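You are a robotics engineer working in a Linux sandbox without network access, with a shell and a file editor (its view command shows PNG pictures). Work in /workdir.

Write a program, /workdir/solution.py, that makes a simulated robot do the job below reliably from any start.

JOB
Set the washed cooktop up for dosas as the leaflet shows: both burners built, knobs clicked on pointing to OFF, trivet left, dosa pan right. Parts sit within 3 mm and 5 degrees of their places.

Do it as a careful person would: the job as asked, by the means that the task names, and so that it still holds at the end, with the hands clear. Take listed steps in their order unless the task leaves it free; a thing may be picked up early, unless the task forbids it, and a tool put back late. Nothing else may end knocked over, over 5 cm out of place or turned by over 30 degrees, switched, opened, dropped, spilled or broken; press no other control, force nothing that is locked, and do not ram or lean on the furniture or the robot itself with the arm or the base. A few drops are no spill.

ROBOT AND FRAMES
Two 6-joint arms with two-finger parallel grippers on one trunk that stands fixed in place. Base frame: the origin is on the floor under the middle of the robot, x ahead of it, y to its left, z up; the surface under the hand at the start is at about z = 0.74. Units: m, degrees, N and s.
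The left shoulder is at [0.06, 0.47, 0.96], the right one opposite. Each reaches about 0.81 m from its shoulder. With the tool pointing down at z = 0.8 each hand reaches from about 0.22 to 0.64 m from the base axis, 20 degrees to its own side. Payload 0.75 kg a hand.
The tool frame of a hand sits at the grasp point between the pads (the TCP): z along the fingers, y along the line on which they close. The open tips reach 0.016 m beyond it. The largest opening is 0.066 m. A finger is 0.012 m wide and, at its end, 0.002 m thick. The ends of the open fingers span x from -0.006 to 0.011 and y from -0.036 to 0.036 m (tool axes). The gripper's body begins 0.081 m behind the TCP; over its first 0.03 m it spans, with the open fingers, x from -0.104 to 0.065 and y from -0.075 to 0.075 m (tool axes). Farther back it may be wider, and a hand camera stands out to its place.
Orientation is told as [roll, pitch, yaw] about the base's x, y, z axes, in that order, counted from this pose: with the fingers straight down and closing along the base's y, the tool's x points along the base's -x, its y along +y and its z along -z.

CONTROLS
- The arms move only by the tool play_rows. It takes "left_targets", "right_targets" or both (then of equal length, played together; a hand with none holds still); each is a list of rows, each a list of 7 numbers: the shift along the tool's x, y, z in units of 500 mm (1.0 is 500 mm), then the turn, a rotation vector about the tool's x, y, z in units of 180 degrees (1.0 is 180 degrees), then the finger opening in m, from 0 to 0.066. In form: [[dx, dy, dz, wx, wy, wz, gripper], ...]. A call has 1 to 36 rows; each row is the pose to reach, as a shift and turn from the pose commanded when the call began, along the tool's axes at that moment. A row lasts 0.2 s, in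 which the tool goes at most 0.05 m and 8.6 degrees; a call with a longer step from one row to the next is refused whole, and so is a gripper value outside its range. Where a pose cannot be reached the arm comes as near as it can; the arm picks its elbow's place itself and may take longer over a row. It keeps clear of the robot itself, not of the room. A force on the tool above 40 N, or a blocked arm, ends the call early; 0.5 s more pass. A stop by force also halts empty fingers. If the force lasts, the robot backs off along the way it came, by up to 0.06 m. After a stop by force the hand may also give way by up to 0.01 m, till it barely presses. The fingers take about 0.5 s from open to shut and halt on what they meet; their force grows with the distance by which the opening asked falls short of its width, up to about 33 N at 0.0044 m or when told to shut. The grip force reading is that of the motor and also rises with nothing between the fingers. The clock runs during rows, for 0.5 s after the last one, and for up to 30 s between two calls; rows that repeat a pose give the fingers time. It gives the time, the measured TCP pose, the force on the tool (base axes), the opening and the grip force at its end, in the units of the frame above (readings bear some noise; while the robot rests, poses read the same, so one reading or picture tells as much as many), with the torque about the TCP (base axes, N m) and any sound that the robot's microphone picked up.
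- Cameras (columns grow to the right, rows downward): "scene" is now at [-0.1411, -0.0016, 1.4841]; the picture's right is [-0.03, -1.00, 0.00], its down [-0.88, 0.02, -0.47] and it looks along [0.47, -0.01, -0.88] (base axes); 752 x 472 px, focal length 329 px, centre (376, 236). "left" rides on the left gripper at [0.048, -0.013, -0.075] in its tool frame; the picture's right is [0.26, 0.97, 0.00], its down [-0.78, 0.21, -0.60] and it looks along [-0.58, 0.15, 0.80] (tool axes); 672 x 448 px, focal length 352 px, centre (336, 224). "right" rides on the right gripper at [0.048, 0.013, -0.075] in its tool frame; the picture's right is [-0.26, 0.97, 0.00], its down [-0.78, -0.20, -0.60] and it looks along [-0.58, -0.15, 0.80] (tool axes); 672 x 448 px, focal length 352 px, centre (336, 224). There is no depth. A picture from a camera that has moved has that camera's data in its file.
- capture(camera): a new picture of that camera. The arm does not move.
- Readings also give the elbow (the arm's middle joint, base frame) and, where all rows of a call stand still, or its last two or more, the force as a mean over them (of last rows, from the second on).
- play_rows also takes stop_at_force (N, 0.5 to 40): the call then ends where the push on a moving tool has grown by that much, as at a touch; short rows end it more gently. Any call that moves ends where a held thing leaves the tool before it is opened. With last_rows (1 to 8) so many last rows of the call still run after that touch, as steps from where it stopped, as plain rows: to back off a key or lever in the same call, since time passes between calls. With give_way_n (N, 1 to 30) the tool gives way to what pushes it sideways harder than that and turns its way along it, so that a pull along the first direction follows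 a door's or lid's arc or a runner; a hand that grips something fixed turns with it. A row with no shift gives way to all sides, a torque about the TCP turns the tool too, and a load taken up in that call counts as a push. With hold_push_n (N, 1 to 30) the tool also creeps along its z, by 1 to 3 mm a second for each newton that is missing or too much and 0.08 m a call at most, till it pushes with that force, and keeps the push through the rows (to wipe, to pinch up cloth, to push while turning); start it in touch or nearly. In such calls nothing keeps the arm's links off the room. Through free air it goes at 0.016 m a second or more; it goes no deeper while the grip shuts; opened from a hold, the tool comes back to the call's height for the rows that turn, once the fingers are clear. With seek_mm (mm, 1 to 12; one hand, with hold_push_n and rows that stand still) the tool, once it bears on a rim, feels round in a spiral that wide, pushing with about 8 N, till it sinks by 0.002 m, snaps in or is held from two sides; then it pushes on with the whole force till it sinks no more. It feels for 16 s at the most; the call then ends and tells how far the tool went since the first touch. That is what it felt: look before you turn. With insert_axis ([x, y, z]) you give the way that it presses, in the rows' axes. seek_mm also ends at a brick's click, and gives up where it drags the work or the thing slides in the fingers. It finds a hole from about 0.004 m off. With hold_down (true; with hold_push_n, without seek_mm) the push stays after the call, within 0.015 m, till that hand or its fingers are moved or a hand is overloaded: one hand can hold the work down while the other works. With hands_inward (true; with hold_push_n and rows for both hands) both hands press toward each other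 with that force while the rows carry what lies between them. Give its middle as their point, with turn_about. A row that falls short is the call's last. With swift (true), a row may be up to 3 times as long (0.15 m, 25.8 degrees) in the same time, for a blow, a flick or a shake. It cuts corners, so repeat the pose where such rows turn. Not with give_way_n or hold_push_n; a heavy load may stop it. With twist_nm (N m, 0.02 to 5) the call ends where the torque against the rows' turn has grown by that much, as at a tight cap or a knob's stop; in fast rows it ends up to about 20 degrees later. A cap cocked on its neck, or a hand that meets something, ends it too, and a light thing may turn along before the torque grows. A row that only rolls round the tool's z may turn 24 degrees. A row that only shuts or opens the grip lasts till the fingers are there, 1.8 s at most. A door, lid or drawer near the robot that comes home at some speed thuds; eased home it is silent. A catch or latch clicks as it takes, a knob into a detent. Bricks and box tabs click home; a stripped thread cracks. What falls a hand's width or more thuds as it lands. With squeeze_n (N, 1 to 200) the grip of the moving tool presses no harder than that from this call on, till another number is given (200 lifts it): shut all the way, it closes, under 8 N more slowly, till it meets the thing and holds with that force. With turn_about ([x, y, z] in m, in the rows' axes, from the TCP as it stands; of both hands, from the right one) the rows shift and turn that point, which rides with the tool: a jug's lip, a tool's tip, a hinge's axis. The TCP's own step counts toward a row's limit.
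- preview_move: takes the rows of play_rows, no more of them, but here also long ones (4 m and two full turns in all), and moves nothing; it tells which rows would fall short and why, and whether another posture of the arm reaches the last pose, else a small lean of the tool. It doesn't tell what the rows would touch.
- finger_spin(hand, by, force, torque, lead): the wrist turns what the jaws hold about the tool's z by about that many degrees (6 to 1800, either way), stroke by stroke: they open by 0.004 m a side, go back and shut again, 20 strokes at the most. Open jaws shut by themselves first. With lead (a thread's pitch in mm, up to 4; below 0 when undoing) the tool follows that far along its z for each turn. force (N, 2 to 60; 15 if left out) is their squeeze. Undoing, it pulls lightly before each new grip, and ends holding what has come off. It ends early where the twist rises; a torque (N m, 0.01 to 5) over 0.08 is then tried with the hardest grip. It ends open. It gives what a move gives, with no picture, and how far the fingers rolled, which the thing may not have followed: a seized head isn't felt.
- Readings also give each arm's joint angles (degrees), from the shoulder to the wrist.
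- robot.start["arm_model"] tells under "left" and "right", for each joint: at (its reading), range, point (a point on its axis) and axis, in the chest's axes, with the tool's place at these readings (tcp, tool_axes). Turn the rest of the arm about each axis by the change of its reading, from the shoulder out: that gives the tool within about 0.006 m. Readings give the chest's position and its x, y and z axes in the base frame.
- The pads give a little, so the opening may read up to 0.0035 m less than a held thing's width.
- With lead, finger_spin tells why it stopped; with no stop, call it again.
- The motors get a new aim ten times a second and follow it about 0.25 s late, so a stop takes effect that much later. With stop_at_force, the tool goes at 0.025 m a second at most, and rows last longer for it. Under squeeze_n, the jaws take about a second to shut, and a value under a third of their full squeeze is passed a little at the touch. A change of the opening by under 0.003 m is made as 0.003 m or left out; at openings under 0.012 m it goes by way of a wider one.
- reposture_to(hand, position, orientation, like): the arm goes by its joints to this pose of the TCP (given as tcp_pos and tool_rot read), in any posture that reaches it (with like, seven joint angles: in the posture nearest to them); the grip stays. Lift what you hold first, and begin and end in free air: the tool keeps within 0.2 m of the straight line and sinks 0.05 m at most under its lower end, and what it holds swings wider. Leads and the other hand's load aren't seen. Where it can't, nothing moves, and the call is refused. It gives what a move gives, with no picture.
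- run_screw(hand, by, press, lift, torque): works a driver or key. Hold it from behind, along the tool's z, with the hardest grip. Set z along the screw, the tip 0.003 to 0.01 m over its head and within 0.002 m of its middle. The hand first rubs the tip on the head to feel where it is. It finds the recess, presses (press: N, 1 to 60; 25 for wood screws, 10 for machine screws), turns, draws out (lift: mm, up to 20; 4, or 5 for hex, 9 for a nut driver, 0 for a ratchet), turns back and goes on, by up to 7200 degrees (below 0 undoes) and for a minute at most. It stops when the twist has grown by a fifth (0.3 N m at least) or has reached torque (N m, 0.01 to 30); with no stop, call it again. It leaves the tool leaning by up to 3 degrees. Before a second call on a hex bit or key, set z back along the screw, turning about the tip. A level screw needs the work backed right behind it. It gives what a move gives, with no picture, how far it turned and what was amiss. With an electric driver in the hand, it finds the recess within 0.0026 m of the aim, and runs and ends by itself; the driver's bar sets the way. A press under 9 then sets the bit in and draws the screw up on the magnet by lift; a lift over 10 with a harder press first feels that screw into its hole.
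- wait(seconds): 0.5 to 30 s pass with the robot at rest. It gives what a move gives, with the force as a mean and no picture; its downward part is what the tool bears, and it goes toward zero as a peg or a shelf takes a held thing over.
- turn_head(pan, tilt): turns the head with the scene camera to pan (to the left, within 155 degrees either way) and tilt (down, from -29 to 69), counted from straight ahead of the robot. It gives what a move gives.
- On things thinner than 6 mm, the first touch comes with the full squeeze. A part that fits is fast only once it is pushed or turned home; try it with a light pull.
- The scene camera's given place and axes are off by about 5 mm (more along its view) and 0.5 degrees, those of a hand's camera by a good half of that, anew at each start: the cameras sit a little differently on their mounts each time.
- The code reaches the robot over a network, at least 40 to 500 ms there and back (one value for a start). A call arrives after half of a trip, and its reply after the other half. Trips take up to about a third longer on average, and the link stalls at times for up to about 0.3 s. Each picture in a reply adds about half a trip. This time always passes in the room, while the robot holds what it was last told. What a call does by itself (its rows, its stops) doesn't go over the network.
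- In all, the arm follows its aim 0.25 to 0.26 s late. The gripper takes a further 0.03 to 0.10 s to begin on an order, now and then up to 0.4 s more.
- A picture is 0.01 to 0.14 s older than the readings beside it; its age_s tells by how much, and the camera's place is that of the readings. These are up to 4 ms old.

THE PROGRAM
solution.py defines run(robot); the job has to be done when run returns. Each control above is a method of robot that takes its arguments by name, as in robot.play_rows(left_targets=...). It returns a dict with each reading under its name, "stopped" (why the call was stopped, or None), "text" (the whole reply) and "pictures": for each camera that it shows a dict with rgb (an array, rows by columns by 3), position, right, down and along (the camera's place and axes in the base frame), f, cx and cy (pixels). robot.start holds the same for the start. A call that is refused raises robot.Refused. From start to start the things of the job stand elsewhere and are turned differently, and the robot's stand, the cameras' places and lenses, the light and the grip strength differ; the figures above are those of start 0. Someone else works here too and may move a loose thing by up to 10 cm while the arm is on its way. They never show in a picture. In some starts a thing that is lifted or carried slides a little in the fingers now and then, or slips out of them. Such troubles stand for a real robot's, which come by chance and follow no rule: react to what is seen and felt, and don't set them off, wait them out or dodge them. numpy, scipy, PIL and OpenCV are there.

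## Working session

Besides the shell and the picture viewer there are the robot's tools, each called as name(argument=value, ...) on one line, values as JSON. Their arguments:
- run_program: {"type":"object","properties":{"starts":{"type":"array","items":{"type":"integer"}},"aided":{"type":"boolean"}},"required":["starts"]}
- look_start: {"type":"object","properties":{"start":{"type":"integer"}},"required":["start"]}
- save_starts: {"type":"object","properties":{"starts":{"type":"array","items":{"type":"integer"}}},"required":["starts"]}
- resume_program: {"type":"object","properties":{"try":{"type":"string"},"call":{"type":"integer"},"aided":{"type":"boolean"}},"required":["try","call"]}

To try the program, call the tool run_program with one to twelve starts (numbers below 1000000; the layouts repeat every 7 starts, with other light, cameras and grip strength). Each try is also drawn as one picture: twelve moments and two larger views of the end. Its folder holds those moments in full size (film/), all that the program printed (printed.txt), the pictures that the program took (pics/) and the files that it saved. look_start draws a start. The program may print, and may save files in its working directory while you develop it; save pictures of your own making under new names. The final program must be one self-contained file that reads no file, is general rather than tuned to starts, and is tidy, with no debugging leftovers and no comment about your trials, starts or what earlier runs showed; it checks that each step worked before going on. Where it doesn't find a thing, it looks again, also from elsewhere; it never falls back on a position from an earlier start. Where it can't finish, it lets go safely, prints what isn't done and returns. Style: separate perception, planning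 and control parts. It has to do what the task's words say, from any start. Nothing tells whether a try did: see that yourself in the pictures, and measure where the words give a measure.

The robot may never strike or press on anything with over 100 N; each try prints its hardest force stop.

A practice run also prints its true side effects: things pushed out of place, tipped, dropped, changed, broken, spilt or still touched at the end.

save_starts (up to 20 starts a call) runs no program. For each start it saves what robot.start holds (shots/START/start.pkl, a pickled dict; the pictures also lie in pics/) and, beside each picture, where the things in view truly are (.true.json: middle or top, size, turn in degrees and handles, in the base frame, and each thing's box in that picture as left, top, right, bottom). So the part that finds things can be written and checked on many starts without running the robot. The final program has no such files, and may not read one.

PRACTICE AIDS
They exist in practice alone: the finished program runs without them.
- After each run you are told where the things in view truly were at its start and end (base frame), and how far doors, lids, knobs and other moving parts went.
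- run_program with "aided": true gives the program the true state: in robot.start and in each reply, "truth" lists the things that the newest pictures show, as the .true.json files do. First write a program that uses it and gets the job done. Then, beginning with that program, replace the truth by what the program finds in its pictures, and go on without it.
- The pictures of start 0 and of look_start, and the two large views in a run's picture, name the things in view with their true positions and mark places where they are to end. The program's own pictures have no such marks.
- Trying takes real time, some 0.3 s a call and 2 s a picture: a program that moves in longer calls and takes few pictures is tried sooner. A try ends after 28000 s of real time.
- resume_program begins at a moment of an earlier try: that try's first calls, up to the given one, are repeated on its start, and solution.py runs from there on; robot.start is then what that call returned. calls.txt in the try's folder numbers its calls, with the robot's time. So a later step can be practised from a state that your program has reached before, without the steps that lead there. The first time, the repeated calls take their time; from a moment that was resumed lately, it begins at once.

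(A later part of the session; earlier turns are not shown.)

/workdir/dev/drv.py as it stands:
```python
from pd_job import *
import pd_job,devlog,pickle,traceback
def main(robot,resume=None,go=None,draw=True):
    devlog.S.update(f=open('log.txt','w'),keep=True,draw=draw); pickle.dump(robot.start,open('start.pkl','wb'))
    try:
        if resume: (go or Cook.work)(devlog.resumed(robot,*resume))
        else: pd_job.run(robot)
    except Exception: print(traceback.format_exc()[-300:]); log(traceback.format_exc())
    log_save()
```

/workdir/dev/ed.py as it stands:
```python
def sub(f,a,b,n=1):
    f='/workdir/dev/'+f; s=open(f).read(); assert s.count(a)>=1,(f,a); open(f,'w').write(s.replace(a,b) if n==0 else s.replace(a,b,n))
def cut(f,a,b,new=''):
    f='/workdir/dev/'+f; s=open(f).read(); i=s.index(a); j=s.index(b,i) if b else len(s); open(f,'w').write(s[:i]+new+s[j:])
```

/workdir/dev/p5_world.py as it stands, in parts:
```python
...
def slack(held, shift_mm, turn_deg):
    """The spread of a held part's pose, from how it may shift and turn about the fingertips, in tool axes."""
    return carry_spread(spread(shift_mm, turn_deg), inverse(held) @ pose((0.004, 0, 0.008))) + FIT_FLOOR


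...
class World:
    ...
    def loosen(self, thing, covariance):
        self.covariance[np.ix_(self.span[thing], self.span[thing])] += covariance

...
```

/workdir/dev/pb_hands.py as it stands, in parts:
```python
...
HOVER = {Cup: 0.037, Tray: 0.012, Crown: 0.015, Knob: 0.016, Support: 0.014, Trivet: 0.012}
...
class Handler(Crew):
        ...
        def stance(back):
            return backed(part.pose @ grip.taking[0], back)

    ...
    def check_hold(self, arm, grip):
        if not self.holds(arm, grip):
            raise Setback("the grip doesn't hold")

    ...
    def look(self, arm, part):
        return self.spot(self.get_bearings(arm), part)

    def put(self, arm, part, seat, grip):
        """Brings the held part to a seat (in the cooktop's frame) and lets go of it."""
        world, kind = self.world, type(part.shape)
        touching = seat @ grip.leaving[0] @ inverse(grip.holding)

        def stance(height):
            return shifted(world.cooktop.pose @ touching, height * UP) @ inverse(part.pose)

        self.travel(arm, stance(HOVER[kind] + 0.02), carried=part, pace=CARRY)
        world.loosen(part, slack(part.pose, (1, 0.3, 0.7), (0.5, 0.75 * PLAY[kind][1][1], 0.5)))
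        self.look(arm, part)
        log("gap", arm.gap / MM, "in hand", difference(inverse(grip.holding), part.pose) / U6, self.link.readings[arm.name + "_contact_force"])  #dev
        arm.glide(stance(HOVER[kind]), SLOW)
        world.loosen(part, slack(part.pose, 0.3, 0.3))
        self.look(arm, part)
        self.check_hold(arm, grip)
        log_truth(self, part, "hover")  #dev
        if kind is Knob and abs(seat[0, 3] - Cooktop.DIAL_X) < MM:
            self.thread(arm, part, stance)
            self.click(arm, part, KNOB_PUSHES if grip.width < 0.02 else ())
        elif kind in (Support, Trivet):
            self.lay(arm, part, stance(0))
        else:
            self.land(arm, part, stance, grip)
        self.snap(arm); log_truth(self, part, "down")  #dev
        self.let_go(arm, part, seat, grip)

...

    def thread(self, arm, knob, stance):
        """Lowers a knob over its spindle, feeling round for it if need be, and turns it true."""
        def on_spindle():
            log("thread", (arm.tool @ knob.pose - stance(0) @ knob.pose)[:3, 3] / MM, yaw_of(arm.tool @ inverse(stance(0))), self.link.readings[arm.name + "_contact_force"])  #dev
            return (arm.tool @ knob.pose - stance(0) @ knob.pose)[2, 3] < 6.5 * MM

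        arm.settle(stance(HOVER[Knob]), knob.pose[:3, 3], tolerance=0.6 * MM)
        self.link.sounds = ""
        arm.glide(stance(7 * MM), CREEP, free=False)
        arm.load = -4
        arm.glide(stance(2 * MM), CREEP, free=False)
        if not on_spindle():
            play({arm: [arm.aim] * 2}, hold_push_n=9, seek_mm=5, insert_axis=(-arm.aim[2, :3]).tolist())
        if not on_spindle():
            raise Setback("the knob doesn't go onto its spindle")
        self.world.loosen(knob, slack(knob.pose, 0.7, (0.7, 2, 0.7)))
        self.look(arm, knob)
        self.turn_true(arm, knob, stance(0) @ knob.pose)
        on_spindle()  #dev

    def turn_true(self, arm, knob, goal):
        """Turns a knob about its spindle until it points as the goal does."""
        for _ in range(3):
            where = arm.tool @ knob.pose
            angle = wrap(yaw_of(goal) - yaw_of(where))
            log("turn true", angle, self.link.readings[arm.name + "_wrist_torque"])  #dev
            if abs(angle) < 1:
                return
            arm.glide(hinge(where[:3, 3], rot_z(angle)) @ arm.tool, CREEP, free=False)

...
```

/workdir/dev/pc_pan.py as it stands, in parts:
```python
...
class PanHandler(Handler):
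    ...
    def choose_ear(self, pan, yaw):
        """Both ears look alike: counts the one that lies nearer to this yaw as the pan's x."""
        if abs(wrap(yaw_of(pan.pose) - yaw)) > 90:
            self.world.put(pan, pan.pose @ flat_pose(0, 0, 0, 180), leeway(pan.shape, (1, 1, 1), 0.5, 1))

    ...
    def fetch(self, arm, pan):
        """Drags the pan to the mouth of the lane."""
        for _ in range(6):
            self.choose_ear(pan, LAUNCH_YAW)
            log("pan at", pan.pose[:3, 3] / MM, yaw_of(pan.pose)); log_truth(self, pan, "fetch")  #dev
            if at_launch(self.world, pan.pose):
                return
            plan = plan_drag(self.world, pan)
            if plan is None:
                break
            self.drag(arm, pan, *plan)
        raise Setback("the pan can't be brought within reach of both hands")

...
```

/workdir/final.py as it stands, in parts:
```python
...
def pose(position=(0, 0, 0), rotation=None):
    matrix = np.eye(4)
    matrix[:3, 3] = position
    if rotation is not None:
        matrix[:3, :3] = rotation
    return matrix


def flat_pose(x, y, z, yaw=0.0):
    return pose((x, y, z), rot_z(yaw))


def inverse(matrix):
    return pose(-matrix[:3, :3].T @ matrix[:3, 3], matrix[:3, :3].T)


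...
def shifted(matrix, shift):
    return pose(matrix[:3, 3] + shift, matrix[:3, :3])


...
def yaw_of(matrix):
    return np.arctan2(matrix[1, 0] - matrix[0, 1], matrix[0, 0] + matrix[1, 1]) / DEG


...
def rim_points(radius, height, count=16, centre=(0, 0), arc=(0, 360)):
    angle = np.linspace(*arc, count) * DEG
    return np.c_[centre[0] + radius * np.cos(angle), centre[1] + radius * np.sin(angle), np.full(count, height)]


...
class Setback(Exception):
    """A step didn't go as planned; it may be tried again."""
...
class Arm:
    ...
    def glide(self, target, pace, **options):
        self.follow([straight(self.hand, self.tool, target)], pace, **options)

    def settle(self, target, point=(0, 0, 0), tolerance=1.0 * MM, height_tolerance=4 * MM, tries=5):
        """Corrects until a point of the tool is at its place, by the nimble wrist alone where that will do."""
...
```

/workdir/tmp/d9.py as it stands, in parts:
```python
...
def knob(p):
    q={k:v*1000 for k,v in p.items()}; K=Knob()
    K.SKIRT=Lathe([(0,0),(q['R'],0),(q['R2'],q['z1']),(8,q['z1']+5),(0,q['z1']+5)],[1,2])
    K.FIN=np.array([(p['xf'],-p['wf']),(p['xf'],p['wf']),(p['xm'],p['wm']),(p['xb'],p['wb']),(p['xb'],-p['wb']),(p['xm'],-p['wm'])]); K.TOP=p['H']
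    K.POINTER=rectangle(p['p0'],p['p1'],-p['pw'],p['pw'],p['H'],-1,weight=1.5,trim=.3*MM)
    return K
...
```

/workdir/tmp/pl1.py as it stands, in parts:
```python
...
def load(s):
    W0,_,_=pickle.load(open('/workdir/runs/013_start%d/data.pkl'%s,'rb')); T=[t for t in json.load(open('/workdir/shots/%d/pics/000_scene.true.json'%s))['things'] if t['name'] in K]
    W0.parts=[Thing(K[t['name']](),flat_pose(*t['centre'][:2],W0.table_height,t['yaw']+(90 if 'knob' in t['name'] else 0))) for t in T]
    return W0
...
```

```bash
cd /workdir/dev; cat p8b_pan.py; cat p7_paths.py
```

```text
from p8_grips import *  #dev

# ======================================================================================
# Planning 3: the pan. It takes two hands to bear it, but it lies where only the right one reaches.
# So that hand drags it to the mouth of the lane in front of the cooktop, stands it on its rim and
# pushes it up the lane, the table bearing it all the while. Then both hands lift it.
# The pan's x points to the ear that the right hand pinches.
# ======================================================================================

LANE_MOUTH = (PLATFORM[:, 0].max() + 0.155, -0.52)
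LAUNCH_YAW, LANE_YAW, MEETING_Y = -73, -83, -0.16
RIM_GRIPS = grips((112, 0, 14.5), 90, 4.7, 15, (0, -15, 15, -30, 30), lean=47, depth=8)
RIM_GRIP = grips((112, 0, 14.5), 90, 5.3, 24, (-3,), lean=56, depth=11)[0].turned(205)
WEDGE = 35


def ear_pinch(wedge):
    """The tool's pose for pinching the ear from its side. While the pan lies flat the hand has to come from
    above, with the ear wedged aslant between the fingers; it squares up as the pan is stood on its rim."""
    square = rot_y(-3.4) @ rot_z(200) @ rot_x(90)
    axes, overlap = square @ rot_x(wedge), 0.032
    gap = overlap * math.tan(wedge * DEG) + 0.004 / math.cos(wedge * DEG)
    edge = np.array([0.15, 0, 0.0205]) - 0.021 * square[:, 2]
    return pose(edge + axes @ ((0, gap / 2, overlap) - FINGERTIP), axes)


EAR_PINCH = Grip([ear_pinch(0)], ear_pinch(0), [ear_pinch(0)], 4.5 * MM, 18 * MM, 0.0)
WEDGED_PINCH = replace(EAR_PINCH, taking=[ear_pinch(WEDGE)], opening=34 * MM)


def launch_pose(world):
    return flat_pose(*LANE_MOUTH, world.table_height, LAUNCH_YAW)


def at_launch(world, where):
    miss = difference(launch_pose(world), where)
    return norm(miss[:2]) < 0.018 and abs(miss[5]) < 10 * DEG


def sliding(*corners):
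    """Flat poses close together, from each of these to the next."""
    path = [corners[0]]
    for first, last in zip(corners, corners[1:]):
        shift, swing = (last - first)[:3, 3], wrap(yaw_of(last) - yaw_of(first))
        path += [flat_pose(*(first[:3, 3] + share * shift), yaw_of(first) + share * swing)
                 for share in stepped(0, 1, 1 + int(norm(shift) / 0.03 + abs(swing) / 12))]
    return path


def reach_along(hand, relief, path, grip):
    """For how many of the pan's poses the hand can keep a grip, and at what cost."""
    cost, count = stance_cost(hand, relief, [path[0] @ grip.holding], grip.opening), 0
    while np.isfinite(cost) and count < len(path):
        tool = path[count] @ grip.holding
        if joint_margin(hand.joints_for(tool)) < 3 or room(relief, tool, grip.opening) < 0.01:
            break
        count += 1
    for count in range(count, 1, -1):
        tools = [step @ grip.holding for step in path[:count]]
        last = stance_cost(hand, relief, tools[-1:], grip.opening)
        if np.isfinite(last) and leg_through(hand, tools) is not None:
            return count, grip.cost + cost + last
    return 0, np.inf


def plan_drag(world, pan):
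    """The grip on the rim and the pan's path that bring it nearest to the lane's mouth."""
    relief, hand, goal = Relief(world, [pan]), world.hands["right"], launch_pose(world)
    x, y, z = goal[:3, 3]
    wide = [flat_pose(x + 0.08, y - 0.02, z, yaw_of(end)) for end in (pan.pose, goal)]
    aside = shifted(pan.pose, (0, -0.05, 0))
    for corners in ([], wide, [aside, *wide]) if pan.pose[0, 3] < x + 0.06 else (wide, [aside, *wide]):
        path = sliding(pan.pose, *corners, goal)
        if any(relief.above(apply(step, pan.shape.skin), 0.005).min() < -0.004 for step in path[1:]):
            continue
        options = [grip.turned(angle) for angle in range(0, 360, 15) if abs(wrap(angle, 180)) > 25 for grip in RIM_GRIPS]
        reaches = [reach_along(hand, relief, path, grip) for grip in options]
        best = min(range(len(options)), key=lambda index: reaches[index][1] - 2 * reaches[index][0]
                   - 20 * (reaches[index][0] == len(path)))
        if reaches[best][0]:
            return options[best], path[:reaches[best][0]]
    return None


def attitude(yaw, pitch, roll):
    """The pan's axes with the pinched ear raised by `pitch` and the side toward the hand by `roll`."""
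    return rot_z(yaw) @ rot_y(-pitch) @ rot_x(-roll)


def standing(shape, x, y, floor, *angles):
    """The pan's pose with its lowest point at the height `floor`."""
    axes = attitude(*angles)
    return pose((x, y, floor - (shape.skin @ axes[2]).min()), axes)


def rolled(shape, start, floor, attitudes):
    """The pan's poses as it rolls through these attitudes without sliding."""
    path = [start]
    for axes in attitudes:
        low = shape.skin[np.argmin(shape.skin @ (axes + path[-1][:3, :3])[2])]
        x, y, _ = apply(path[-1], low) - axes @ low
        path.append(pose((x, y, floor - (shape.skin @ axes[2]).min()), axes))
    return path[1:]


def stepped(first, last, count):
    return np.linspace(first, last, count + 1)[1:]


def plan_rearing(world, pan):
    """The load on the hand and its pose, for each step of standing the pan on its rim and pushing it up the lane."""
    corners = ((0, 0), (20, 20), (45, 45), (45, 88), (-10, 88))
    here, yaw = pan.pose, yaw_of(pan.pose)
    steps = [(0.0, here @ ear_pinch(WEDGE))]
    for first, last, load in zip(corners, corners[1:], (6.5, 6.0, 2.0, 0.0)):
        angles = stepped(first, last, 10)
        path = rolled(pan.shape, here, world.table_height, [attitude(yaw, *pair) for pair in angles])
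        steps += [(load, step @ ear_pinch(max(WEDGE - roll, 0))) for step, (_, roll) in zip(path, angles)]
        here = path[-1]
    lane = (PLATFORM[:, 0].max() + apply(world.cooktop.pose, (Cooktop.FRONT, 0, 0))[0]) / 2 - 0.01
    path = [standing(pan.shape, x, y, world.table_height, heading, *corners[-1])
            for x, y, heading in stepped((*here[:2, 3], yaw), (lane, MEETING_Y, LANE_YAW), 16)]
    return steps + [(-3.0, step @ EAR_PINCH.holding) for step in path]


def plan_carry(pan, goal):
    """The pan's poses from the lane to a place over its goal: up, and then across while it is levelled."""
    yaw, pitch, roll = Rotation.from_matrix(pan.pose[:3, :3]).as_euler("ZYX", degrees=True) * [1, -1, -1]
    first = np.array([*pan.pose[:2, 3], apply(pan.pose, pan.shape.skin)[:, 2].min(), yaw, pitch, roll])
    last = np.array([*goal[:2, 3], goal[2, 3] + 0.03, yaw_of(goal), 0, 0])
    lifted = np.r_[first[:2], last[2] + 0.006, (first[3:] * 4 + last[3:]) / 5]
    return [[standing(pan.shape, *step) for step in stepped(a, b, 12)] for a, b in ((first, lifted), (lifted, last))]


def nearest(poses, here):
    return int(np.argmin([norm(difference(here, other) * np.repeat([1, 0.15], 3)) for other in poses]))
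from p6_search import *  #dev

# ======================================================================================
# Planning 1: what stands in the way, and paths that keep clear of it.
# ======================================================================================

OPEN = 0.066
FINGERTIP = np.array([0.0042, 0.0, 0.016])
EASE = 0.012 * UP


def lattice(xs, ys, zs, step=0.015):
    axes = [np.linspace(low, high, int(np.ceil((high - low) / step)) + 1) for low, high in (xs, ys, zs)]
    return block(*axes)


def shell(xs, ys, zs):
    points = lattice(xs, ys, zs)
    return points[np.isclose(points[:, :, None], np.array([xs, ys, zs])).any((1, 2))]


BODY = np.vstack([shell((-0.104, 0.065), (-0.075, 0.075), (-0.115, -0.081)),
                  shell((0.03, 0.07), (-0.035, 0.035), (-0.1, -0.066)),
                  lattice((-0.11, 0.07), (-0.06, 0.06), (-0.15, -0.15), 0.03),
                  lattice((-0.05, 0.05), (-0.05, 0.05), (-0.24, -0.24), 0.05)])


def finger_points(gap, shares=(0, 0.1, 0.2, 0.35, 0.5, 0.75, 1, 1.25)):
    """Points along the edges of both fingers, in the tool frame."""
    tip = np.array([(-0.6, 0, 16), (9, 0, 16), (9, 2.5, 16), (-0.6, 2.5, 16)])
    root = np.array([(-21, 5, -40), (21, 5, -40), (21, 27, -40), (-21, 27, -40)])
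    points = np.vstack([tip + share * (root - tip) for share in shares])
    return np.vstack([Fingers(gap).points(points, side) for side in (-1, 1)])


class Relief:
    """The height of the table and of all that stands on it, as a map."""
    CELL, CORNER, SIZE = 0.0025, np.array([-0.3, -1.0]), (600, 800)

    def __init__(self, world, without=()):
        cooktop = world.cooktop.pose
        self.heights = np.full(self.SIZE, world.table_height, np.float32)
        self.paint(apply(cooktop, Cooktop.hulls[0]))
        for y in (-Cooktop.BURNER_Y, Cooktop.BURNER_Y):
            self.paint(apply(cooktop, rim_points(Cooktop.WELL_RADIUS, Cooktop.SOCKET_TOP, 40, (0, y))), sunk=True)
            self.paint(apply(cooktop, rim_points(0.004, 0.017, 8, (Cooktop.DIAL_X, y))))
        for hull in Cooktop.SURROUNDINGS:
            self.paint(apply(cooktop, hull))
        for hull in (PLATFORM, *ARM_BASES):
            self.paint(hull)
        for part in world.parts:
            if part.pose is not None and part.holder is None and part not in without:
                for hull in part.shape.hulls:
                    self.paint(apply(part.pose, hull))
        self._widened = {}

    def cells(self, points):
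        return np.rint((points[..., :2] - self.CORNER) / self.CELL).astype(np.int32)

    def paint(self, hull, sunk=False):
        cells = self.cells(hull).clip(0, np.subtract(self.SIZE, 1))
        low, high = cells.min(0), cells.max(0) + 1
        patch, top = self.heights[low[0]:high[0], low[1]:high[1]], hull[:, 2].max()
        mask = np.zeros(patch.shape, np.uint8)
        cv2.fillConvexPoly(mask, cv2.convexHull(np.int32((cells - low)[:, ::-1])), 1)
        patch[(mask > 0) & (sunk | (patch < top))] = top

    def above(self, points, berth):
        """The points' heights over the highest thing within `berth` of each."""
        radius = round(berth / self.CELL)
        if radius not in self._widened:
            self._widened[radius] = widened(self.heights, radius)
        cells = self.cells(points).clip(0, np.subtract(self.SIZE, 1))
        return points[..., 2] - self._widened[radius][cells[..., 0], cells[..., 1]]


def leg_through(hand, tools):
    """The joints through tool poses that lie close together, or None if they leave the arm's range."""
    leg = [hand.joints_for(tool) for tool in tools]
    margins = [joint_margin(joints) for joints in leg]
    if not min(margins) > min(margins[0] - 2, -4) or np.abs(np.diff(leg, axis=0)).max() > 60:
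        return None
    return np.array(leg)


def improved(joints, miss, free):
    """The joints after a step of the free ones that makes `miss(joints)` least."""
    steps = np.eye(6)[free]
    slopes = np.array([miss(joints + 0.01 * step) - miss(joints) for step in steps]).T / 0.01
    return joints - np.linalg.lstsq(slopes, miss(joints), rcond=None)[0] @ steps


def with_joint_at_rest(hand, leg, resting):
    """A leg that takes the fingertips the same way; the hand turns a little instead of that joint."""
    def miss(joints):
        here = hand.tool(joints)
        return np.r_[apply(here, FINGERTIP) - apply(wanted, FINGERTIP), 0.02 * difference(wanted, here)[3:]]

    steps, free = [leg[0]], np.delete(range(6), resting)
    for wanted in map(hand.tool, leg[1:]):
        steps.append(reduce(lambda joints, _: improved(joints, miss, free), range(3), steps[-1]))
    return np.array(steps)


def straight(hand, first, last):
    shift, rotation = last[:3, 3] - first[:3, 3], turn_vector(first[:3, :3].T @ last[:3, :3])
    shares = np.linspace(0, 1, 2 + int(norm(shift) / 0.02 + norm(rotation) / 0.15))
    return leg_through(hand, [pose(first[:3, 3] + s * shift, first[:3, :3] @ turn(s * rotation)) for s in shares])


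def sweep(hand, first, last, steady=False):
    """The joints from one pose to another at an even height; if `steady`, with no more tilting than is needed."""
    ends = [hand.joints_for(first), hand.joints_for(last)]
    if joint_margin(ends[1]) < -4:
        return None
    leg = []
    for share in np.linspace(0, 1, 3 + int(np.abs(ends[1] - ends[0]).max() / 5)):
        joints = ends[0] + share * (ends[1] - ends[0])
        tool = hand.tool(joints)
        if steady:
            wrist, level = apply(tool, (0, 0, -HAND)), unit(first[2, :3] + share * (last[2, :3] - first[2, :3]))
            axes = turn(np.cross(tool[:3, :3] @ level, UP)) @ tool[:3, :3]
            tool = pose(wrist + HAND * axes[:, 2], axes)
        tool[2, 3] = first[2, 3] + share * (last[2, 3] - first[2, 3])
        evened = hand.joints_for(tool)
        leg.append(evened if joint_margin(evened) > -4 and np.abs(evened - joints).max() < 40 else joints)
    return np.array(leg)


def raised(hand, tool, height):
    """The pose lifted to a height, and drawn toward the shoulder where that is out of reach."""
    lifted = shifted(tool, UP * max(height - tool[2, 3], 0))
    inward = unit(hand.linkage.shoulder - apply(lifted, (0, 0, -HAND))) * [1, 1, 0]
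    for back in np.arange(0, 0.1, 0.01):
        if joint_margin(hand.joints_for(shifted(lifted, back * inward))) > 0:
            return shifted(lifted, back * inward)
    return lifted


def route(hand, relief, first, last, carried=None, clearance=0.02):
    """Legs that lead up, across as low as is clear, and down again; None if there are none."""
    points = np.vstack([BODY, finger_points(OPEN)])
    if carried is not None:
        points = np.vstack([points, apply(carried.pose, carried.shape.skin)])
    height = min(first[2, 3], last[2, 3])
    while height < 1.25:
        start, end = raised(hand, first, height), raised(hand, last, height)
        legs = [straight(hand, first, start), sweep(hand, start, end, carried is not None), straight(hand, end, last)]
        if any(leg is None for leg in legs):
            return None
        between = np.vstack([legs[1], (legs[1][1:] + legs[1][:-1]) / 2])
        room = min(relief.above(apply(hand.tool(joints), points), 0.015).min() for joints in between)
        if room >= clearance:
            return legs
        height += np.clip(clearance - room, 0.01, 0.03)
    return None


def way_out(relief, shape, part_pose):
    """The least shift that eases a part off the table and out from under and beside whatever stands higher."""
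    points = apply(part_pose, shape.skin) + EASE
    for distance in np.arange(0, 0.041, 0.005) if part_pose[2, 3] < relief.heights.min() + 0.02 else ():
        shifts = [distance * rot_z(heading)[:, 0] for heading in range(0, 360, 20)]
        clear = [shift for shift in shifts if relief.above(points + shift, 0.0075).min() > 0]
        if clear:
            return clear[np.argmax(np.array(clear) @ np.mean(clear, axis=0))] + EASE
    return EASE


def tool_facing(heading, tilt, spin):
    """Tool axes with the fingers leaning by `tilt` toward `heading`, then rolled by `spin`."""
    return rot_z(heading) @ rot_y(-tilt) @ rot_z(spin) @ FINGERS_DOWN


def heading_to(hand, point):
    x, y = point[:2] - hand.linkage.shoulder[:2]
    return math.atan2(y, x) / DEG


def viewpoints(hand, relief, target, distance, elevation=80, heading=None):
    """Tool poses, best first, from which the camera sees a point clear of the fingers."""
    sight = hand.mount[:3, :3] @ unit(np.array([0, -0.12, 1]))
    points, found = np.vstack([BODY, finger_points(OPEN)]), []
    for tilt in range(-30, 61, 10):
        for spin in range(-165, 166, 15):
            axes = tool_facing(heading_to(hand, target), tilt, spin)
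            way = axes @ sight
            tool = pose(target - distance * way - axes @ hand.mount[:3, 3], axes)
            margin = joint_margin(hand.joints_for(tool))
            if margin > 3 and relief.above(apply(tool, points), 0.02).min() > 0.03:
                cost = abs(math.asin(-way[2]) / DEG - elevation) + 0.04 * abs(spin) + max(12 - margin, 0)
                if heading is not None:
                    cost += 0.3 * abs(wrap(math.atan2(way[1], way[0]) / DEG - heading))
                found.append((cost, tool))
    return [tool for _, tool in sorted(found, key=lambda entry: entry[0])]
```

```bash
cd /workdir/dev; python3 - <<'E'
from ed import *
cut('pb_hands.py','    def thread(self, arm, knob, stance):','    def turn_true(','''    def thread(self, arm, knob, stance):
        """Lowers a knob over its spindle, trying again a little to each side if need be, and turns it true."""
        for aside in (0 * UP, 0 * UP, *rim_points(2.2 * MM, 0, 6, arc=(0, 300))):
            arm.settle(shifted(stance(HOVER[Knob]), aside), knob.pose[:3, 3], tolerance=0.6 * MM)
            self.link.sounds = ""
            arm.glide(shifted(stance(7 * MM), aside), CREEP, free=False)
            if (arm.tool @ knob.pose - stance(0) @ knob.pose)[2, 3] < 10 * MM or not aside.any():
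                arm.load = -4
                arm.glide(shifted(stance(2 * MM), aside), CREEP, free=False)
            log("thread", (arm.tool @ knob.pose - stance(0) @ knob.pose)[:3, 3] / MM, yaw_of(arm.tool @ inverse(stance(0))), self.link.readings[arm.name + "_contact_force"])  #dev
            on_spindle = (arm.tool @ knob.pose - stance(0) @ knob.pose)[2, 3] < 6.5 * MM
            if not on_spindle:
                log("SETBACK in thread", aside / MM)  #dev
                arm.load = 0.0
                arm.glide(shifted(stance(HOVER[Knob]), aside), CREEP)
            self.world.loosen(knob, slack(knob.pose, 0.7, (0.7, 2, 0.7)))
            self.look(arm, knob)
            if on_spindle:
                return self.turn_true(arm, knob, stance(0) @ knob.pose)
            self.check_hold(arm, grip)
        raise Setback("the knob doesn't go onto its spindle")

''')
sub('pb_hands.py','''            if (arm.tool @ knob.pose - stance(0) @ knob.pose)[2, 3] < 10 * MM or not aside.any():
                arm.load = -4
                arm.glide(shifted(stance(2 * MM), aside), CREEP, free=False)
''','''            arm.load = -4
            arm.glide(shifted(stance(2 * MM), aside), CREEP, free=False)
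''')
sub('pb_hands.py','def thread(self, arm, knob, stance):','def thread(self, arm, knob, stance, grip):')
sub('pb_hands.py','self.thread(arm, part, stance)','self.thread(arm, part, stance, grip)')
sub('pc_pan.py','self.choose_ear(pan, LAUNCH_YAW)','self.choose_ear(pan, LAUNCH_YAW / 2)')
E
cat ed.py; grep -n "def deliver" -A22 pd_job.py | head -5; cd ..; grep -h -B3 -A12 "SETBACK" runs/064_start26/log.txt runs/064_start27/log.txt | grep -v "short\|settle" | cut -c1-170 | head -90
```

```text
def sub(f,a,b,n=1):
    f='/workdir/dev/'+f; s=open(f).read(); assert s.count(a)>=1,(f,a); open(f,'w').write(s.replace(a,b) if n==0 else s.replace(a,b,n))
def cut(f,a,b,new=''):
    f='/workdir/dev/'+f; s=open(f).read(); i=s.index(a); j=s.index(b,i) if b else len(s); open(f,'w').write(s[:i]+new+s[j:])
97:    def deliver(self, arm, part, seat, grip):
98-        """Puts the held part on its seat, trying again while the hand still has it."""
99-        for _ in range(3):
100-            try:
101-                return self.put(arm, part, seat, grip)
[37 126s]   fit left burner cup  BAD sup 0.0705 len 304 sur 0.504 [ 0.18 -0.01  0.16 -0.    0.    0.02] sd [0.32 0.22 0.28 0.18 0.19 0.21]
[37 126s]   fit left burner cup  BAD sup 0.105 len 329 sur 2.26 [ 15.36 -12.75  -0.34   0.23   0.28   0.02] sd [0.42 0.32 0.38 0.35 0.3  0.23]
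[37 126s] MISSING burner cup [350.61  85.34 741.92]
[37 126s] SETBACK the burner cup is not where it was
[39 131s]   fit left cooktop  OK sup 0.828 len 166 sur 0.51 [ 0.36 -0.04 -0.01  0.01 -0.04  0.02] sd [0.17 0.13 0.48 0.12 0.12 0.05]
[39 131s]   sighting burner cup [359.91 -62.91 742.5 ] 0.49 0.661
[39 131s]   sighting burner cup [408.5   91.16 836.2 ] 0.471 0.486
[39 131s]   sighting burner cup [385.25 103.57 836.2 ] 0.454 0.481
[41 138s]   fit left cooktop  OK sup 0.89 len 193 sur 0.55 [ 0.26  0.25 -0.16  0.01  0.01  0.03] sd [0.19 0.26 0.46 0.1  0.1  0.06]
[41 138s]   sighting burner cup [392.37  38.01 836.17] 0.476 0.534
[41 138s]   sighting burner cup [344.26 182.55 742.47] 0.457 0.62
[41 138s]   sighting burner cup [351.39 205.25 742.47] 0.406 0.634
[43 146s]   fit left cooktop  OK sup 0.898 len 215 sur 0.258 [ 0.21  0.1   0.13 -0.   -0.03  0.03] sd [0.1  0.1  0.23 0.07 0.05 0.03]
--
[246 644s] gap 55.7 32.4
[246 644s] aside [ 0.  0. 12.]
[247 647s] STOP play_rows stopped in row 8 (left hand): the held thing left the tool; the commanded pose is now the measured one
[248 648s] SETBACK stopped in row 8 (left hand): the held thing left the tool; the commanded pose is now the measured one
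[248 648s] MISSING burner crown [230.43 -69.24 776.56]
[253 664s]   fit right cooktop  OK sup 0.861 len 82 sur 0.546 [-0.08  0.16  0.2   0.08 -0.01 -0.02] sd [0.37 0.35 0.53 0.11 0.13 0.1 ]
[253 664s]   sighting burner crown [230.55 -69.93 741.91] 0.84 1.43
[253 664s]   sighting burner crown [ 412.33 -141.83  835.61] 0.212 0.187
[253 664s]   sighting burner crown [238.84 -69.81 741.91] 0.201 0.417
[253 664s]   fit right burner crown  OK sup 0.64 len 278 sur 1.5 [-0.   -0.07 -2.31 -0.01  0.1  -0.  ] sd [0.11 0.16 0.72 0.37 0.38 0.12]
[253 664s] found burner crown [230.5  -69.98 739.78] 0.00509 1.43
[253 664s] ===== left burner crown left  tilt 25 25 w 56.8 cost 3.51 goal [  0. 135.  -4.] 110
--
[306 800s] gap 40.3 33.6
[306 800s] aside [ 0.  0. 12.]
[307 803s] STOP play_rows stopped in row 9 (right hand): the held thing left the tool; the commanded pose is now the measured one
[308 804s] SETBACK stopped in row 9 (right hand): the held thing left the tool; the commanded pose is now the measured one
[308 804s] MISSING knob [222.43  50.8  782.56]
[313 820s]   fit left cooktop  OK sup 0.743 len 62 sur 0.498 [ 0.   -0.33  0.33  0.03 -0.04 -0.05] sd [0.42 0.36 0.61 0.11 0.12 0.1 ]
[313 820s]   sighting knob [218.37  42.4  742.24] 0.947 1.53
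[313 820s]   sighting knob [399.96 104.14 835.94] 0.476 0.62
[313 820s]   sighting knob [417.77  88.58 835.94] 0.363 0.664
[313 820s]   fit left knob  OK sup 0.686 len 75 sur 0.292 [-0.03 -0.05  0.43  0.02 -0.04 -0.04] sd [0.28 0.36 1.33 0.35 0.39 0.81]
[313 820s] found knob [218.39  42.34 742.63] 26.3 1.53
[313 820s] ===== left knob left  tilt 16 16 w 12 cost 4.39 goal [-165.7  135.     4. ] 0
--
[332 860s] press 23 [-1.15 -0.41 -2.59] [-0.9, -0.2, 20.5] snap
[334 862s] INHAND down true [ 2.16  1.24 20.2 ] est [ 3.04  0.01 19.42]
[334 862s] TRUTH down Knob [419.  85. 853.] z [837. 869.] yaw 1 tilt 0 | est-true [ 1.96 -1.3   2.29] dyaw -1.62 lean 1.09
[335 864s] SETBACK in put a pose is out of reach 24.4
[335 864s] SETBACK a pose is out of reach
[337 870s]   fit left cooktop  OK sup 0.762 len 270 sur 0.696 [-0.38  0.09 -0.26 -0.02  0.06 -0.02] sd [0.11 0.14 0.45 0.11 0.12 0.05]
[337 870s]   fit left burner crown  OK sup 0.677 len 316 sur 1.24 [ 0.19 -0.31  0.32  0.04 -0.1  -0.02] sd [0.19 0.07 0.22 0.12 0.1  0.09]
[337 870s]   fit left knob  OK sup 0.887 len 119 sur 1.65 [-0.79 -0.39  0.82 -0.41  0.49  0.91] sd [0.14 0.09 0.42 0.28 0.34 0.56]
[337 870s] MISFIT left knob [-0.77 -0.37  0.65] lean 0.599 yaw 0.906
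[337 870s] TRUTH left Knob [419.  85. 853.] z [837. 869.] yaw 1 tilt 0 | est-true [ 1.8  -1.5   3.55] dyaw -0.326 lean 0.554
[337 870s] CHECKPOINT 337
[337 870s] ===== right knob right  tilt 0 0 w 12 cost 0.653 goal [-165.7 -135.     4. ] 0
[340 880s]   fit right knob  OK sup 0.707 len 116 sur 0.882 [0.25 0.55 0.43 0.1  0.01 0.03] sd [0.31 0.14 0.79 0.33 0.36 0.73]
--
[41 133s] gap 56.4 32.9
[41 133s] aside [ 0.  0. 12.]
[42 136s] STOP play_rows stopped in row 9 (left hand): the held thing left the tool; the commanded pose is now the measured one
[43 136s] SETBACK stopped in row 9 (left hand): the held thing left the tool; the commanded pose is now the measured one
[43 136s] MISSING burner cup [316.58  73.44 780.63]
[47 145s]   fit left cooktop  OK sup 0.903 len 119 sur 0.729 [-0.28  0.48 -0.57  0.05  0.08  0.01] sd [0.24 0.19 0.54 0.12 0.12 0.07]
[47 145s]   sighting burner cup [315.95  77.02 741.63] 0.862 1.73
[47 145s]   sighting burner cup [254.93 -33.06 741.63] 0.553 0.736
[47 145s]   sighting burner cup [356.58 237.09 741.63] 0.399 0.654
[47 145s]   fit left burner cup  OK sup 0.779 len 176 sur 0.2 [-0.05 -0.    0.28 -0.   -0.04 -0.  ] sd [0.34 0.34 0.54 0.32 0.32 0.1 ]
[47 145s] found burner cup [315.9   77.02 741.89] 0.000323 1.73
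[47 145s] ===== left burner cup left  tilt 25 25 w 57.4 cost 1.9 goal [ -0.  135.  -69.9] -40
[49 151s]   fit left burner cup  OK sup 0.875 len 254 sur 2.53 [-0.52  2.18 -0.92  0.28  0.15  0.04] sd [0.23 0.13 0.19 0.13 0.15 0.2 ]
```

```bash
cd /workdir/dev; python3 - <<'E'
from ed import *
sub('pd_job.py','''        """Puts the held part on its seat, trying again while the hand still has it."""
        for _ in range(3):
''','''        """Puts the held part on its seat, trying again while the hand still has it; at last it lays it aside."""
        for seat in (seat, seat, seat, flat_pose(self.STOPOVER_X, 0, 0, yaw_of(seat))):
''')
E
cd ..; cat solution.py; cat > tmp/end.py <<'E'
"true misfits at the end of aided runs"
import pickle,sys,glob,numpy as np,re
for run in sys.argv[1:]:
  for d in sorted(glob.glob('/workdir/runs/'+run+'*'),key=lambda d:int(d.split('start')[1])):
    L=pickle.load(open(d+'/log.pkl','rb')); st=int(d.split('start')[1]); cx,cy=(635,0) if st%7 in (2,4) else (585,-50)
    last={}
    for n,k,r in L:
        for t in r.get('truth',[]):
            c=np.array(t['centre'])*1000
            if c[2]>790 and t['name']!='leaflet': last[t['name'],c[1]>cy]=t
    out=[]
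    for (name,left),t in sorted(last.items()):
        c=np.array(t['centre'])*1000; g=np.array([cx-(166 if 'knob' in name else 0),cy+(135 if left else -135)]); e=np.hypot(*(c[:2]-g))
        z={'cup':800,'tray':830,'crown':838,'knob':853,'support':850,'trivet':866,'pan':879}[name.split()[-1]]
        if e<30 and (e>1.9 or abs(c[2]-z)>1.1 or t['tilt']>1): out.append('%s%s(%d,%d,%d t%d)'%('L' if left else 'R',name.split()[-1],*np.rint(c[:2]-g),round(c[2]-z),t['tilt']))
    print(st,len(L),'calls',L[-1][2].get('time_s'),'s',*out,open(d+'/printed.txt').read().strip()[-60:].replace('The cooktop is set up for dosas.','ok'))
E
python3 tmp/end.py 063 064
```

```text
import sys; sys.path.insert(0,'/workdir/dev')
from drv import *
def run(robot): main(robot,draw=False)
14 507 calls 1301.1 s Ltray(2,-3,0 t0) Rsupport(-2,0,0 t0) Lsupport(0,-2,0 t0) ok
15 547 calls 1333.7 s Rpan(0,-2,0 t0) ok
16 489 calls 1323.0 s Ltray(3,-1,0 t0) Lsupport(2,-1,0 t0) Ltrivet(2,0,0 t0) ok
17 529 calls 1361.8 s ok
18 464 calls 1237.3 s ok
19 503 calls 1231.5 s Ltrivet(2,0,0 t0) ok
20 462 calls 1327.5 s ok
21 436 calls 1259.0 s Lknob(-13,-16,6 t26) Rtray(2,-2,0 t0) t pan support, left pan support, left trivet, right dosa pan
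22 475 calls 1261.7 s Ltrivet(1,-2,0 t0) ok
23 532 calls 1272.7 s Rpan(2,-1,0 t0) Lsupport(2,-1,0 t0) Ltrivet(2,0,0 t0) ok
24 612 calls 1610.5 s Ltrivet(1,-2,0 t0) ok
25 459 calls 1117.1 s Ltray(0,-2,0 t0) Lsupport(-2,-1,0 t0) ok
26 613 calls 1533.0 s Rtray(2,1,0 t0) Rsupport(2,0,0 t0) Lsupport(2,-1,0 t0) Ltrivet(1,-2,0 t0) ok
27 523 calls 1263.8 s Rpan(2,0,1 t1) Rtray(-1,2,0 t0) Rsupport(0,-1,2 t1) ok
```

run_program(starts=[21,20,30,31,32,33,35,36], aided=true)

```text
start 21: the program ran to its end; ended at 1209 s after 504 calls; force stops 0; side effects: none; picture: runs/066_start21/film.png
truly, at the start (base frame, m): burner cup middle [0.351, 0.064, 0.777], turned -77.0 degrees; washed drip tray middle [0.29, 0.222, 0.747], turned -92.0 degrees; brass burner crown middle [0.352, -0.121, 0.748], turned -120.0 degrees; washed pan support middle [0.586, 0.337, 0.755], turned -59.0 degrees; burner cup middle [0.34, -0.023, 0.776], turned -108.0 degrees; washed drip tray middle [0.32, -0.55, 0.747], turned -99.0 degrees; brass burner crown middle [0.257, -0.075, 0.748], turned -92.0 degrees; washed pan support middle [0.412, 0.473, 0.755], turned -39.0 degrees; washed trivet middle [0.291, -0.299, 0.745], turned -61.0 degrees; washed dosa pan middle [0.672, -0.513, 0.753], turned 2.0 degrees; cooktop knob middle [0.249, 0.061, 0.756], turned -30.0 degrees; cooktop knob middle [0.232, -0.158, 0.756], turned -165.0 degrees
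truly, at the end (base frame, m): burner cup middle [0.586, 0.085, 0.8], turned -129.0 degrees; washed drip tray middle [0.586, 0.085, 0.83], turned 14.0 degrees; washed pan support middle [0.585, -0.184, 0.85], turned 45.0 degrees; washed drip tray middle [0.586, -0.185, 0.83], turned 106.0 degrees; brass burner crown middle [0.585, 0.084, 0.838], turned -25.0 degrees; washed pan support middle [0.586, 0.085, 0.85], turned 135.0 degrees; washed trivet middle [0.586, 0.084, 0.866], turned -90.0 degrees; washed dosa pan middle [0.587, -0.185, 0.879], turned -65.0 degrees; cooktop knob middle [0.419, 0.085, 0.853], turned -90.0 degrees; cooktop knob middle [0.419, -0.185, 0.853], turned -92.0 degrees
The cooktop is set up for dosas.

start 20: the program ran to its end; ended at 1496 s after 537 calls; force stops 0; side effects: none; picture: runs/066_start20/film.png
truly, at the start (base frame, m): burner cup middle [0.317, 0.074, 0.776], turned -100.0 degrees; washed drip tray middle [0.285, 0.223, 0.747], turned -89.0 degrees; brass burner crown middle [0.335, -0.155, 0.748], turned -97.0 degrees; washed pan support middle [0.674, 0.35, 0.755], turned -76.0 degrees; burner cup middle [0.337, -0.024, 0.776], turned -91.0 degrees; washed drip tray middle [0.31, -0.475, 0.747], turned -91.0 degrees; brass burner crown middle [0.25, -0.068, 0.748], turned -85.0 degrees; washed pan support middle [0.378, 0.457, 0.755], turned -51.0 degrees; washed trivet middle [0.244, -0.286, 0.745], turned -89.0 degrees; washed dosa pan middle [0.652, -0.515, 0.753], turned 23.0 degrees; cooktop knob middle [0.232, 0.055, 0.756], turned -71.0 degrees; cooktop knob middle [0.241, -0.171, 0.756], turned -179.0 degrees
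truly, at the end (base frame, m): burner cup middle [0.585, 0.085, 0.8], turned -140.0 degrees; washed drip tray middle [0.586, 0.085, 0.83], turned -69.0 degrees; washed pan support middle [0.585, -0.184, 0.85], turned -45.0 degrees; washed drip tray middle [0.585, -0.185, 0.83], turned -63.0 degrees; brass burner crown middle [0.584, 0.085, 0.838], turned 35.0 degrees; washed pan support middle [0.585, 0.083, 0.85], turned 135.0 degrees; washed trivet middle [0.586, 0.086, 0.866], turned -90.0 degrees; washed dosa pan middle [0.585, -0.186, 0.879], turned -65.0 degrees; cooktop knob middle [0.419, 0.085, 0.853], turned -90.0 degrees; cooktop knob middle [0.419, -0.185, 0.853], turned -90.0 degrees
The cooktop is set up for dosas.

start 30: the program ran to its end; ended at 1148 s after 468 calls; force stops 0; side effects: none; picture: runs/066_start30/film.png
truly, at the start (base frame, m): burner cup middle [0.385, 0.119, 0.776], turned -100.0 degrees; washed drip tray middle [0.328, 0.26, 0.747], turned -88.0 degrees; brass burner crown middle [0.384, -0.092, 0.748], turned -91.0 degrees; washed pan support middle [0.646, 0.378, 0.755], turned -80.0 degrees; burner cup middle [0.39, 0.034, 0.776], turned -87.0 degrees; washed drip tray middle [0.327, -0.429, 0.747], turned -85.0 degrees; brass burner crown middle [0.261, -0.017, 0.748], turned -84.0 degrees; washed pan support middle [0.396, 0.511, 0.755], turned -36.0 degrees; washed trivet middle [0.314, -0.242, 0.745], turned -110.0 degrees; washed dosa pan middle [0.644, -0.43, 0.753], turned -12.0 degrees; cooktop knob middle [0.3, 0.107, 0.756], turned -21.0 degrees; cooktop knob middle [0.289, -0.121, 0.756], turned -160.0 degrees
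truly, at the end (base frame, m): burner cup middle [0.635, 0.135, 0.8], turned -131.0 degrees; washed drip tray middle [0.635, 0.135, 0.83], turned 61.0 degrees; washed pan support middle [0.636, -0.135, 0.85], turned -135.0 degrees; washed drip tray middle [0.636, -0.135, 0.83], turned -37.0 degrees; brass burner crown middle [0.635, 0.135, 0.838], turned 25.0 degrees; washed pan support middle [0.637, 0.134, 0.85], turned 135.0 degrees; washed trivet middle [0.636, 0.136, 0.866], turned -90.0 degrees; washed dosa pan middle [0.636, -0.135, 0.879], turned -65.0 degrees; cooktop knob middle [0.469, 0.135, 0.853], turned -90.0 degrees; cooktop knob middle [0.469, -0.135, 0.853], turned -91.0 degrees
The cooktop is set up for dosas.

start 31: the program ran to its end; ended at 1244 s after 498 calls; force stops 0; side effects: none; picture: runs/066_start31/film.png
truly, at the start (base frame, m): burner cup middle [0.321, 0.06, 0.776], turned -89.0 degrees; washed drip tray middle [0.28, 0.222, 0.747], turned -91.0 degrees; brass burner crown middle [0.354, -0.118, 0.748], turned -124.0 degrees; washed pan support middle [0.704, 0.391, 0.755], turned -58.0 degrees; burner cup middle [0.351, -0.016, 0.777], turned -91.0 degrees; washed drip tray middle [0.287, -0.525, 0.747], turned -97.0 degrees; brass burner crown middle [0.229, -0.074, 0.748], turned -80.0 degrees; washed pan support middle [0.37, 0.474, 0.755], turned -35.0 degrees; washed trivet middle [0.28, -0.293, 0.745], turned -90.0 degrees; washed dosa pan middle [0.615, -0.484, 0.753], turned -17.0 degrees; cooktop knob middle [0.237, 0.041, 0.756], turned -27.0 degrees; cooktop knob middle [0.232, -0.176, 0.756], turned -172.0 degrees
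truly, at the end (base frame, m): burner cup middle [0.585, 0.085, 0.8], turned -109.0 degrees; washed drip tray middle [0.585, 0.085, 0.83], turned -66.0 degrees; washed pan support middle [0.584, -0.185, 0.85], turned -45.0 degrees; washed drip tray middle [0.584, -0.186, 0.83], turned -52.0 degrees; brass burner crown middle [0.585, 0.085, 0.838], turned 39.0 degrees; washed pan support middle [0.586, 0.084, 0.85], turned 135.0 degrees; washed trivet middle [0.586, 0.085, 0.866], turned -90.0 degrees; washed dosa pan middle [0.585, -0.183, 0.879], turned -65.0 degrees; cooktop knob middle [0.419, 0.085, 0.853], turned -89.0 degrees; cooktop knob middle [0.419, -0.185, 0.853], turned -90.0 degrees
The cooktop is set up for dosas.

start 32: the program ran to its end; ended at 1160 s after 478 calls; force stops 0; side effects: none; picture: runs/066_start32/film.png
truly, at the start (base frame, m): burner cup middle [0.372, 0.129, 0.776], turned -101.0 degrees; washed drip tray middle [0.322, 0.268, 0.747], turned -90.0 degrees; brass burner crown middle [0.375, -0.067, 0.748], turned -125.0 degrees; washed pan support middle [0.702, 0.396, 0.755], turned -62.0 degrees; burner cup middle [0.375, 0.034, 0.776], turned -85.0 degrees; washed drip tray middle [0.336, -0.459, 0.747], turned -90.0 degrees; brass burner crown middle [0.288, -0.023, 0.748], turned -95.0 degrees; washed pan support middle [0.4, 0.527, 0.755], turned -42.0 degrees; washed trivet middle [0.293, -0.246, 0.745], turned -95.0 degrees; washed dosa pan middle [0.648, -0.463, 0.753], turned 7.0 degrees; cooktop knob middle [0.291, 0.063, 0.756], turned -36.0 degrees; cooktop knob middle [0.272, -0.107, 0.756], turned -175.0 degrees
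truly, at the end (base frame, m): burner cup middle [0.635, 0.135, 0.8], turned -131.0 degrees; washed drip tray middle [0.637, 0.135, 0.83], turned 59.0 degrees; washed pan support middle [0.635, -0.135, 0.85], turned -135.0 degrees; washed drip tray middle [0.634, -0.136, 0.83], turned -18.0 degrees; brass burner crown middle [0.635, 0.135, 0.838], turned -45.0 degrees; washed pan support middle [0.635, 0.134, 0.852], turned 135.0 degrees; washed trivet middle [0.637, 0.134, 0.867], turned -90.0 degrees; washed dosa pan middle [0.635, -0.136, 0.879], turned -65.0 degrees; cooktop knob middle [0.469, 0.135, 0.853], turned -90.0 degrees; cooktop knob middle [0.469, -0.135, 0.853], turned -91.0 degrees
The cooktop is set up for dosas.

start 33: the program ran to its end; ended at 1231 s after 532 calls; force stops 0; side effects: none; picture: runs/066_start33/film.png
truly, at the start (base frame, m): burner cup middle [0.348, 0.085, 0.776], turned -108.0 degrees; washed drip tray middle [0.288, 0.23, 0.747], turned -90.0 degrees; brass burner crown middle [0.341, -0.128, 0.748], turned -126.0 degrees; washed pan support middle [0.613, 0.321, 0.755], turned -93.0 degrees; burner cup middle [0.327, -0.003, 0.776], turned -108.0 degrees; washed drip tray middle [0.299, -0.509, 0.747], turned -105.0 degrees; brass burner crown middle [0.226, -0.068, 0.748], turned -88.0 degrees; washed pan support middle [0.345, 0.455, 0.755], turned -40.0 degrees; washed trivet middle [0.281, -0.291, 0.745], turned -87.0 degrees; washed dosa pan middle [0.624, -0.47, 0.753], turned -6.0 degrees; cooktop knob middle [0.219, 0.051, 0.756], turned -21.0 degrees; cooktop knob middle [0.247, -0.145, 0.756], turned 176.0 degrees
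truly, at the end (base frame, m): burner cup middle [0.585, 0.085, 0.8], turned -147.0 degrees; washed drip tray middle [0.586, 0.085, 0.83], turned -61.0 degrees; washed pan support middle [0.584, -0.185, 0.85], turned -45.0 degrees; washed drip tray middle [0.584, -0.184, 0.83], turned 63.0 degrees; brass burner crown middle [0.586, 0.085, 0.838], turned 33.0 degrees; washed pan support middle [0.587, 0.084, 0.85], turned 135.0 degrees; washed trivet middle [0.586, 0.085, 0.866], turned -90.0 degrees; washed dosa pan middle [0.585, -0.185, 0.879], turned -65.0 degrees; cooktop knob middle [0.419, 0.085, 0.853], turned -89.0 degrees; cooktop knob middle [0.419, -0.185, 0.853], turned -91.0 degrees
The cooktop is set up for dosas.

start 35: the program ran to its end; ended at 1171 s after 456 calls; force stops 0; side effects: none; picture: runs/066_start35/film.png
truly, at the start (base frame, m): burner cup middle [0.351, 0.064, 0.777], turned -77.0 degrees; washed drip tray middle [0.29, 0.222, 0.747], turned -92.0 degrees; brass burner crown middle [0.352, -0.121, 0.748], turned -120.0 degrees; washed pan support middle [0.586, 0.337, 0.755], turned -59.0 degrees; burner cup middle [0.34, -0.023, 0.776], turned -108.0 degrees; washed drip tray middle [0.32, -0.55, 0.747], turned -99.0 degrees; brass burner crown middle [0.257, -0.075, 0.748], turned -92.0 degrees; washed pan support middle [0.412, 0.473, 0.755], turned -39.0 degrees; washed trivet middle [0.291, -0.299, 0.745], turned -61.0 degrees; washed dosa pan middle [0.672, -0.513, 0.753], turned 2.0 degrees; cooktop knob middle [0.249, 0.061, 0.756], turned -30.0 degrees; cooktop knob middle [0.232, -0.158, 0.756], turned -165.0 degrees
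truly, at the end (base frame, m): burner cup middle [0.586, 0.085, 0.8], turned -128.0 degrees; washed drip tray middle [0.586, 0.085, 0.83], turned -121.0 degrees; washed pan support middle [0.586, -0.184, 0.85], turned 45.0 degrees; washed drip tray middle [0.586, -0.186, 0.83], turned 106.0 degrees; brass burner crown middle [0.585, 0.085, 0.838], turned -22.0 degrees; washed pan support middle [0.586, 0.085, 0.85], turned 135.0 degrees; washed trivet middle [0.587, 0.085, 0.866], turned -90.0 degrees; washed dosa pan middle [0.585, -0.185, 0.879], turned -65.0 degrees; cooktop knob middle [0.419, 0.085, 0.853], turned -90.0 degrees; cooktop knob middle [0.419, -0.185, 0.853], turned -90.0 degrees
The cooktop is set up for dosas.

start 36: the program ran to its end; ended at 1447 s after 545 calls; force stops 0; side effects: none; picture: runs/066_start36/film.png
truly, at the start (base frame, m): burner cup middle [0.344, 0.085, 0.776], turned -83.0 degrees; washed drip tray middle [0.289, 0.223, 0.747], turned -90.0 degrees; brass burner crown middle [0.353, -0.101, 0.748], turned -107.0 degrees; washed pan support middle [0.608, 0.325, 0.755], turned -50.0 degrees; burner cup middle [0.347, -0.003, 0.776], turned -85.0 degrees; washed drip tray middle [0.308, -0.495, 0.747], turned -98.0 degrees; brass burner crown middle [0.241, -0.068, 0.748], turned -107.0 degrees; washed pan support middle [0.329, 0.466, 0.755], turned -42.0 degrees; washed trivet middle [0.339, -0.311, 0.745], turned -91.0 degrees; washed dosa pan middle [0.62, -0.458, 0.753], turned -3.0 degrees; cooktop knob middle [0.235, 0.076, 0.756], turned -50.0 degrees; cooktop knob middle [0.351, -0.191, 0.756], turned -138.0 degrees
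truly, at the end (base frame, m): burner cup middle [0.585, 0.085, 0.8], turned -123.0 degrees; washed drip tray middle [0.584, 0.085, 0.83], turned -71.0 degrees; washed pan support middle [0.585, -0.184, 0.85], turned 45.0 degrees; washed drip tray middle [0.584, -0.186, 0.83], turned 59.0 degrees; brass burner crown middle [0.585, 0.085, 0.838], turned 12.0 degrees; washed pan support middle [0.587, 0.085, 0.852], turned 135.0 degrees; washed trivet middle [0.586, 0.085, 0.867], turned -90.0 degrees; washed dosa pan middle [0.585, -0.186, 0.879], turned -65.0 degrees; cooktop knob middle [0.419, 0.085, 0.853], turned -90.0 degrees; cooktop knob middle [0.419, -0.185, 0.853], turned -90.0 degrees
The cooktop is set up for dosas.
```

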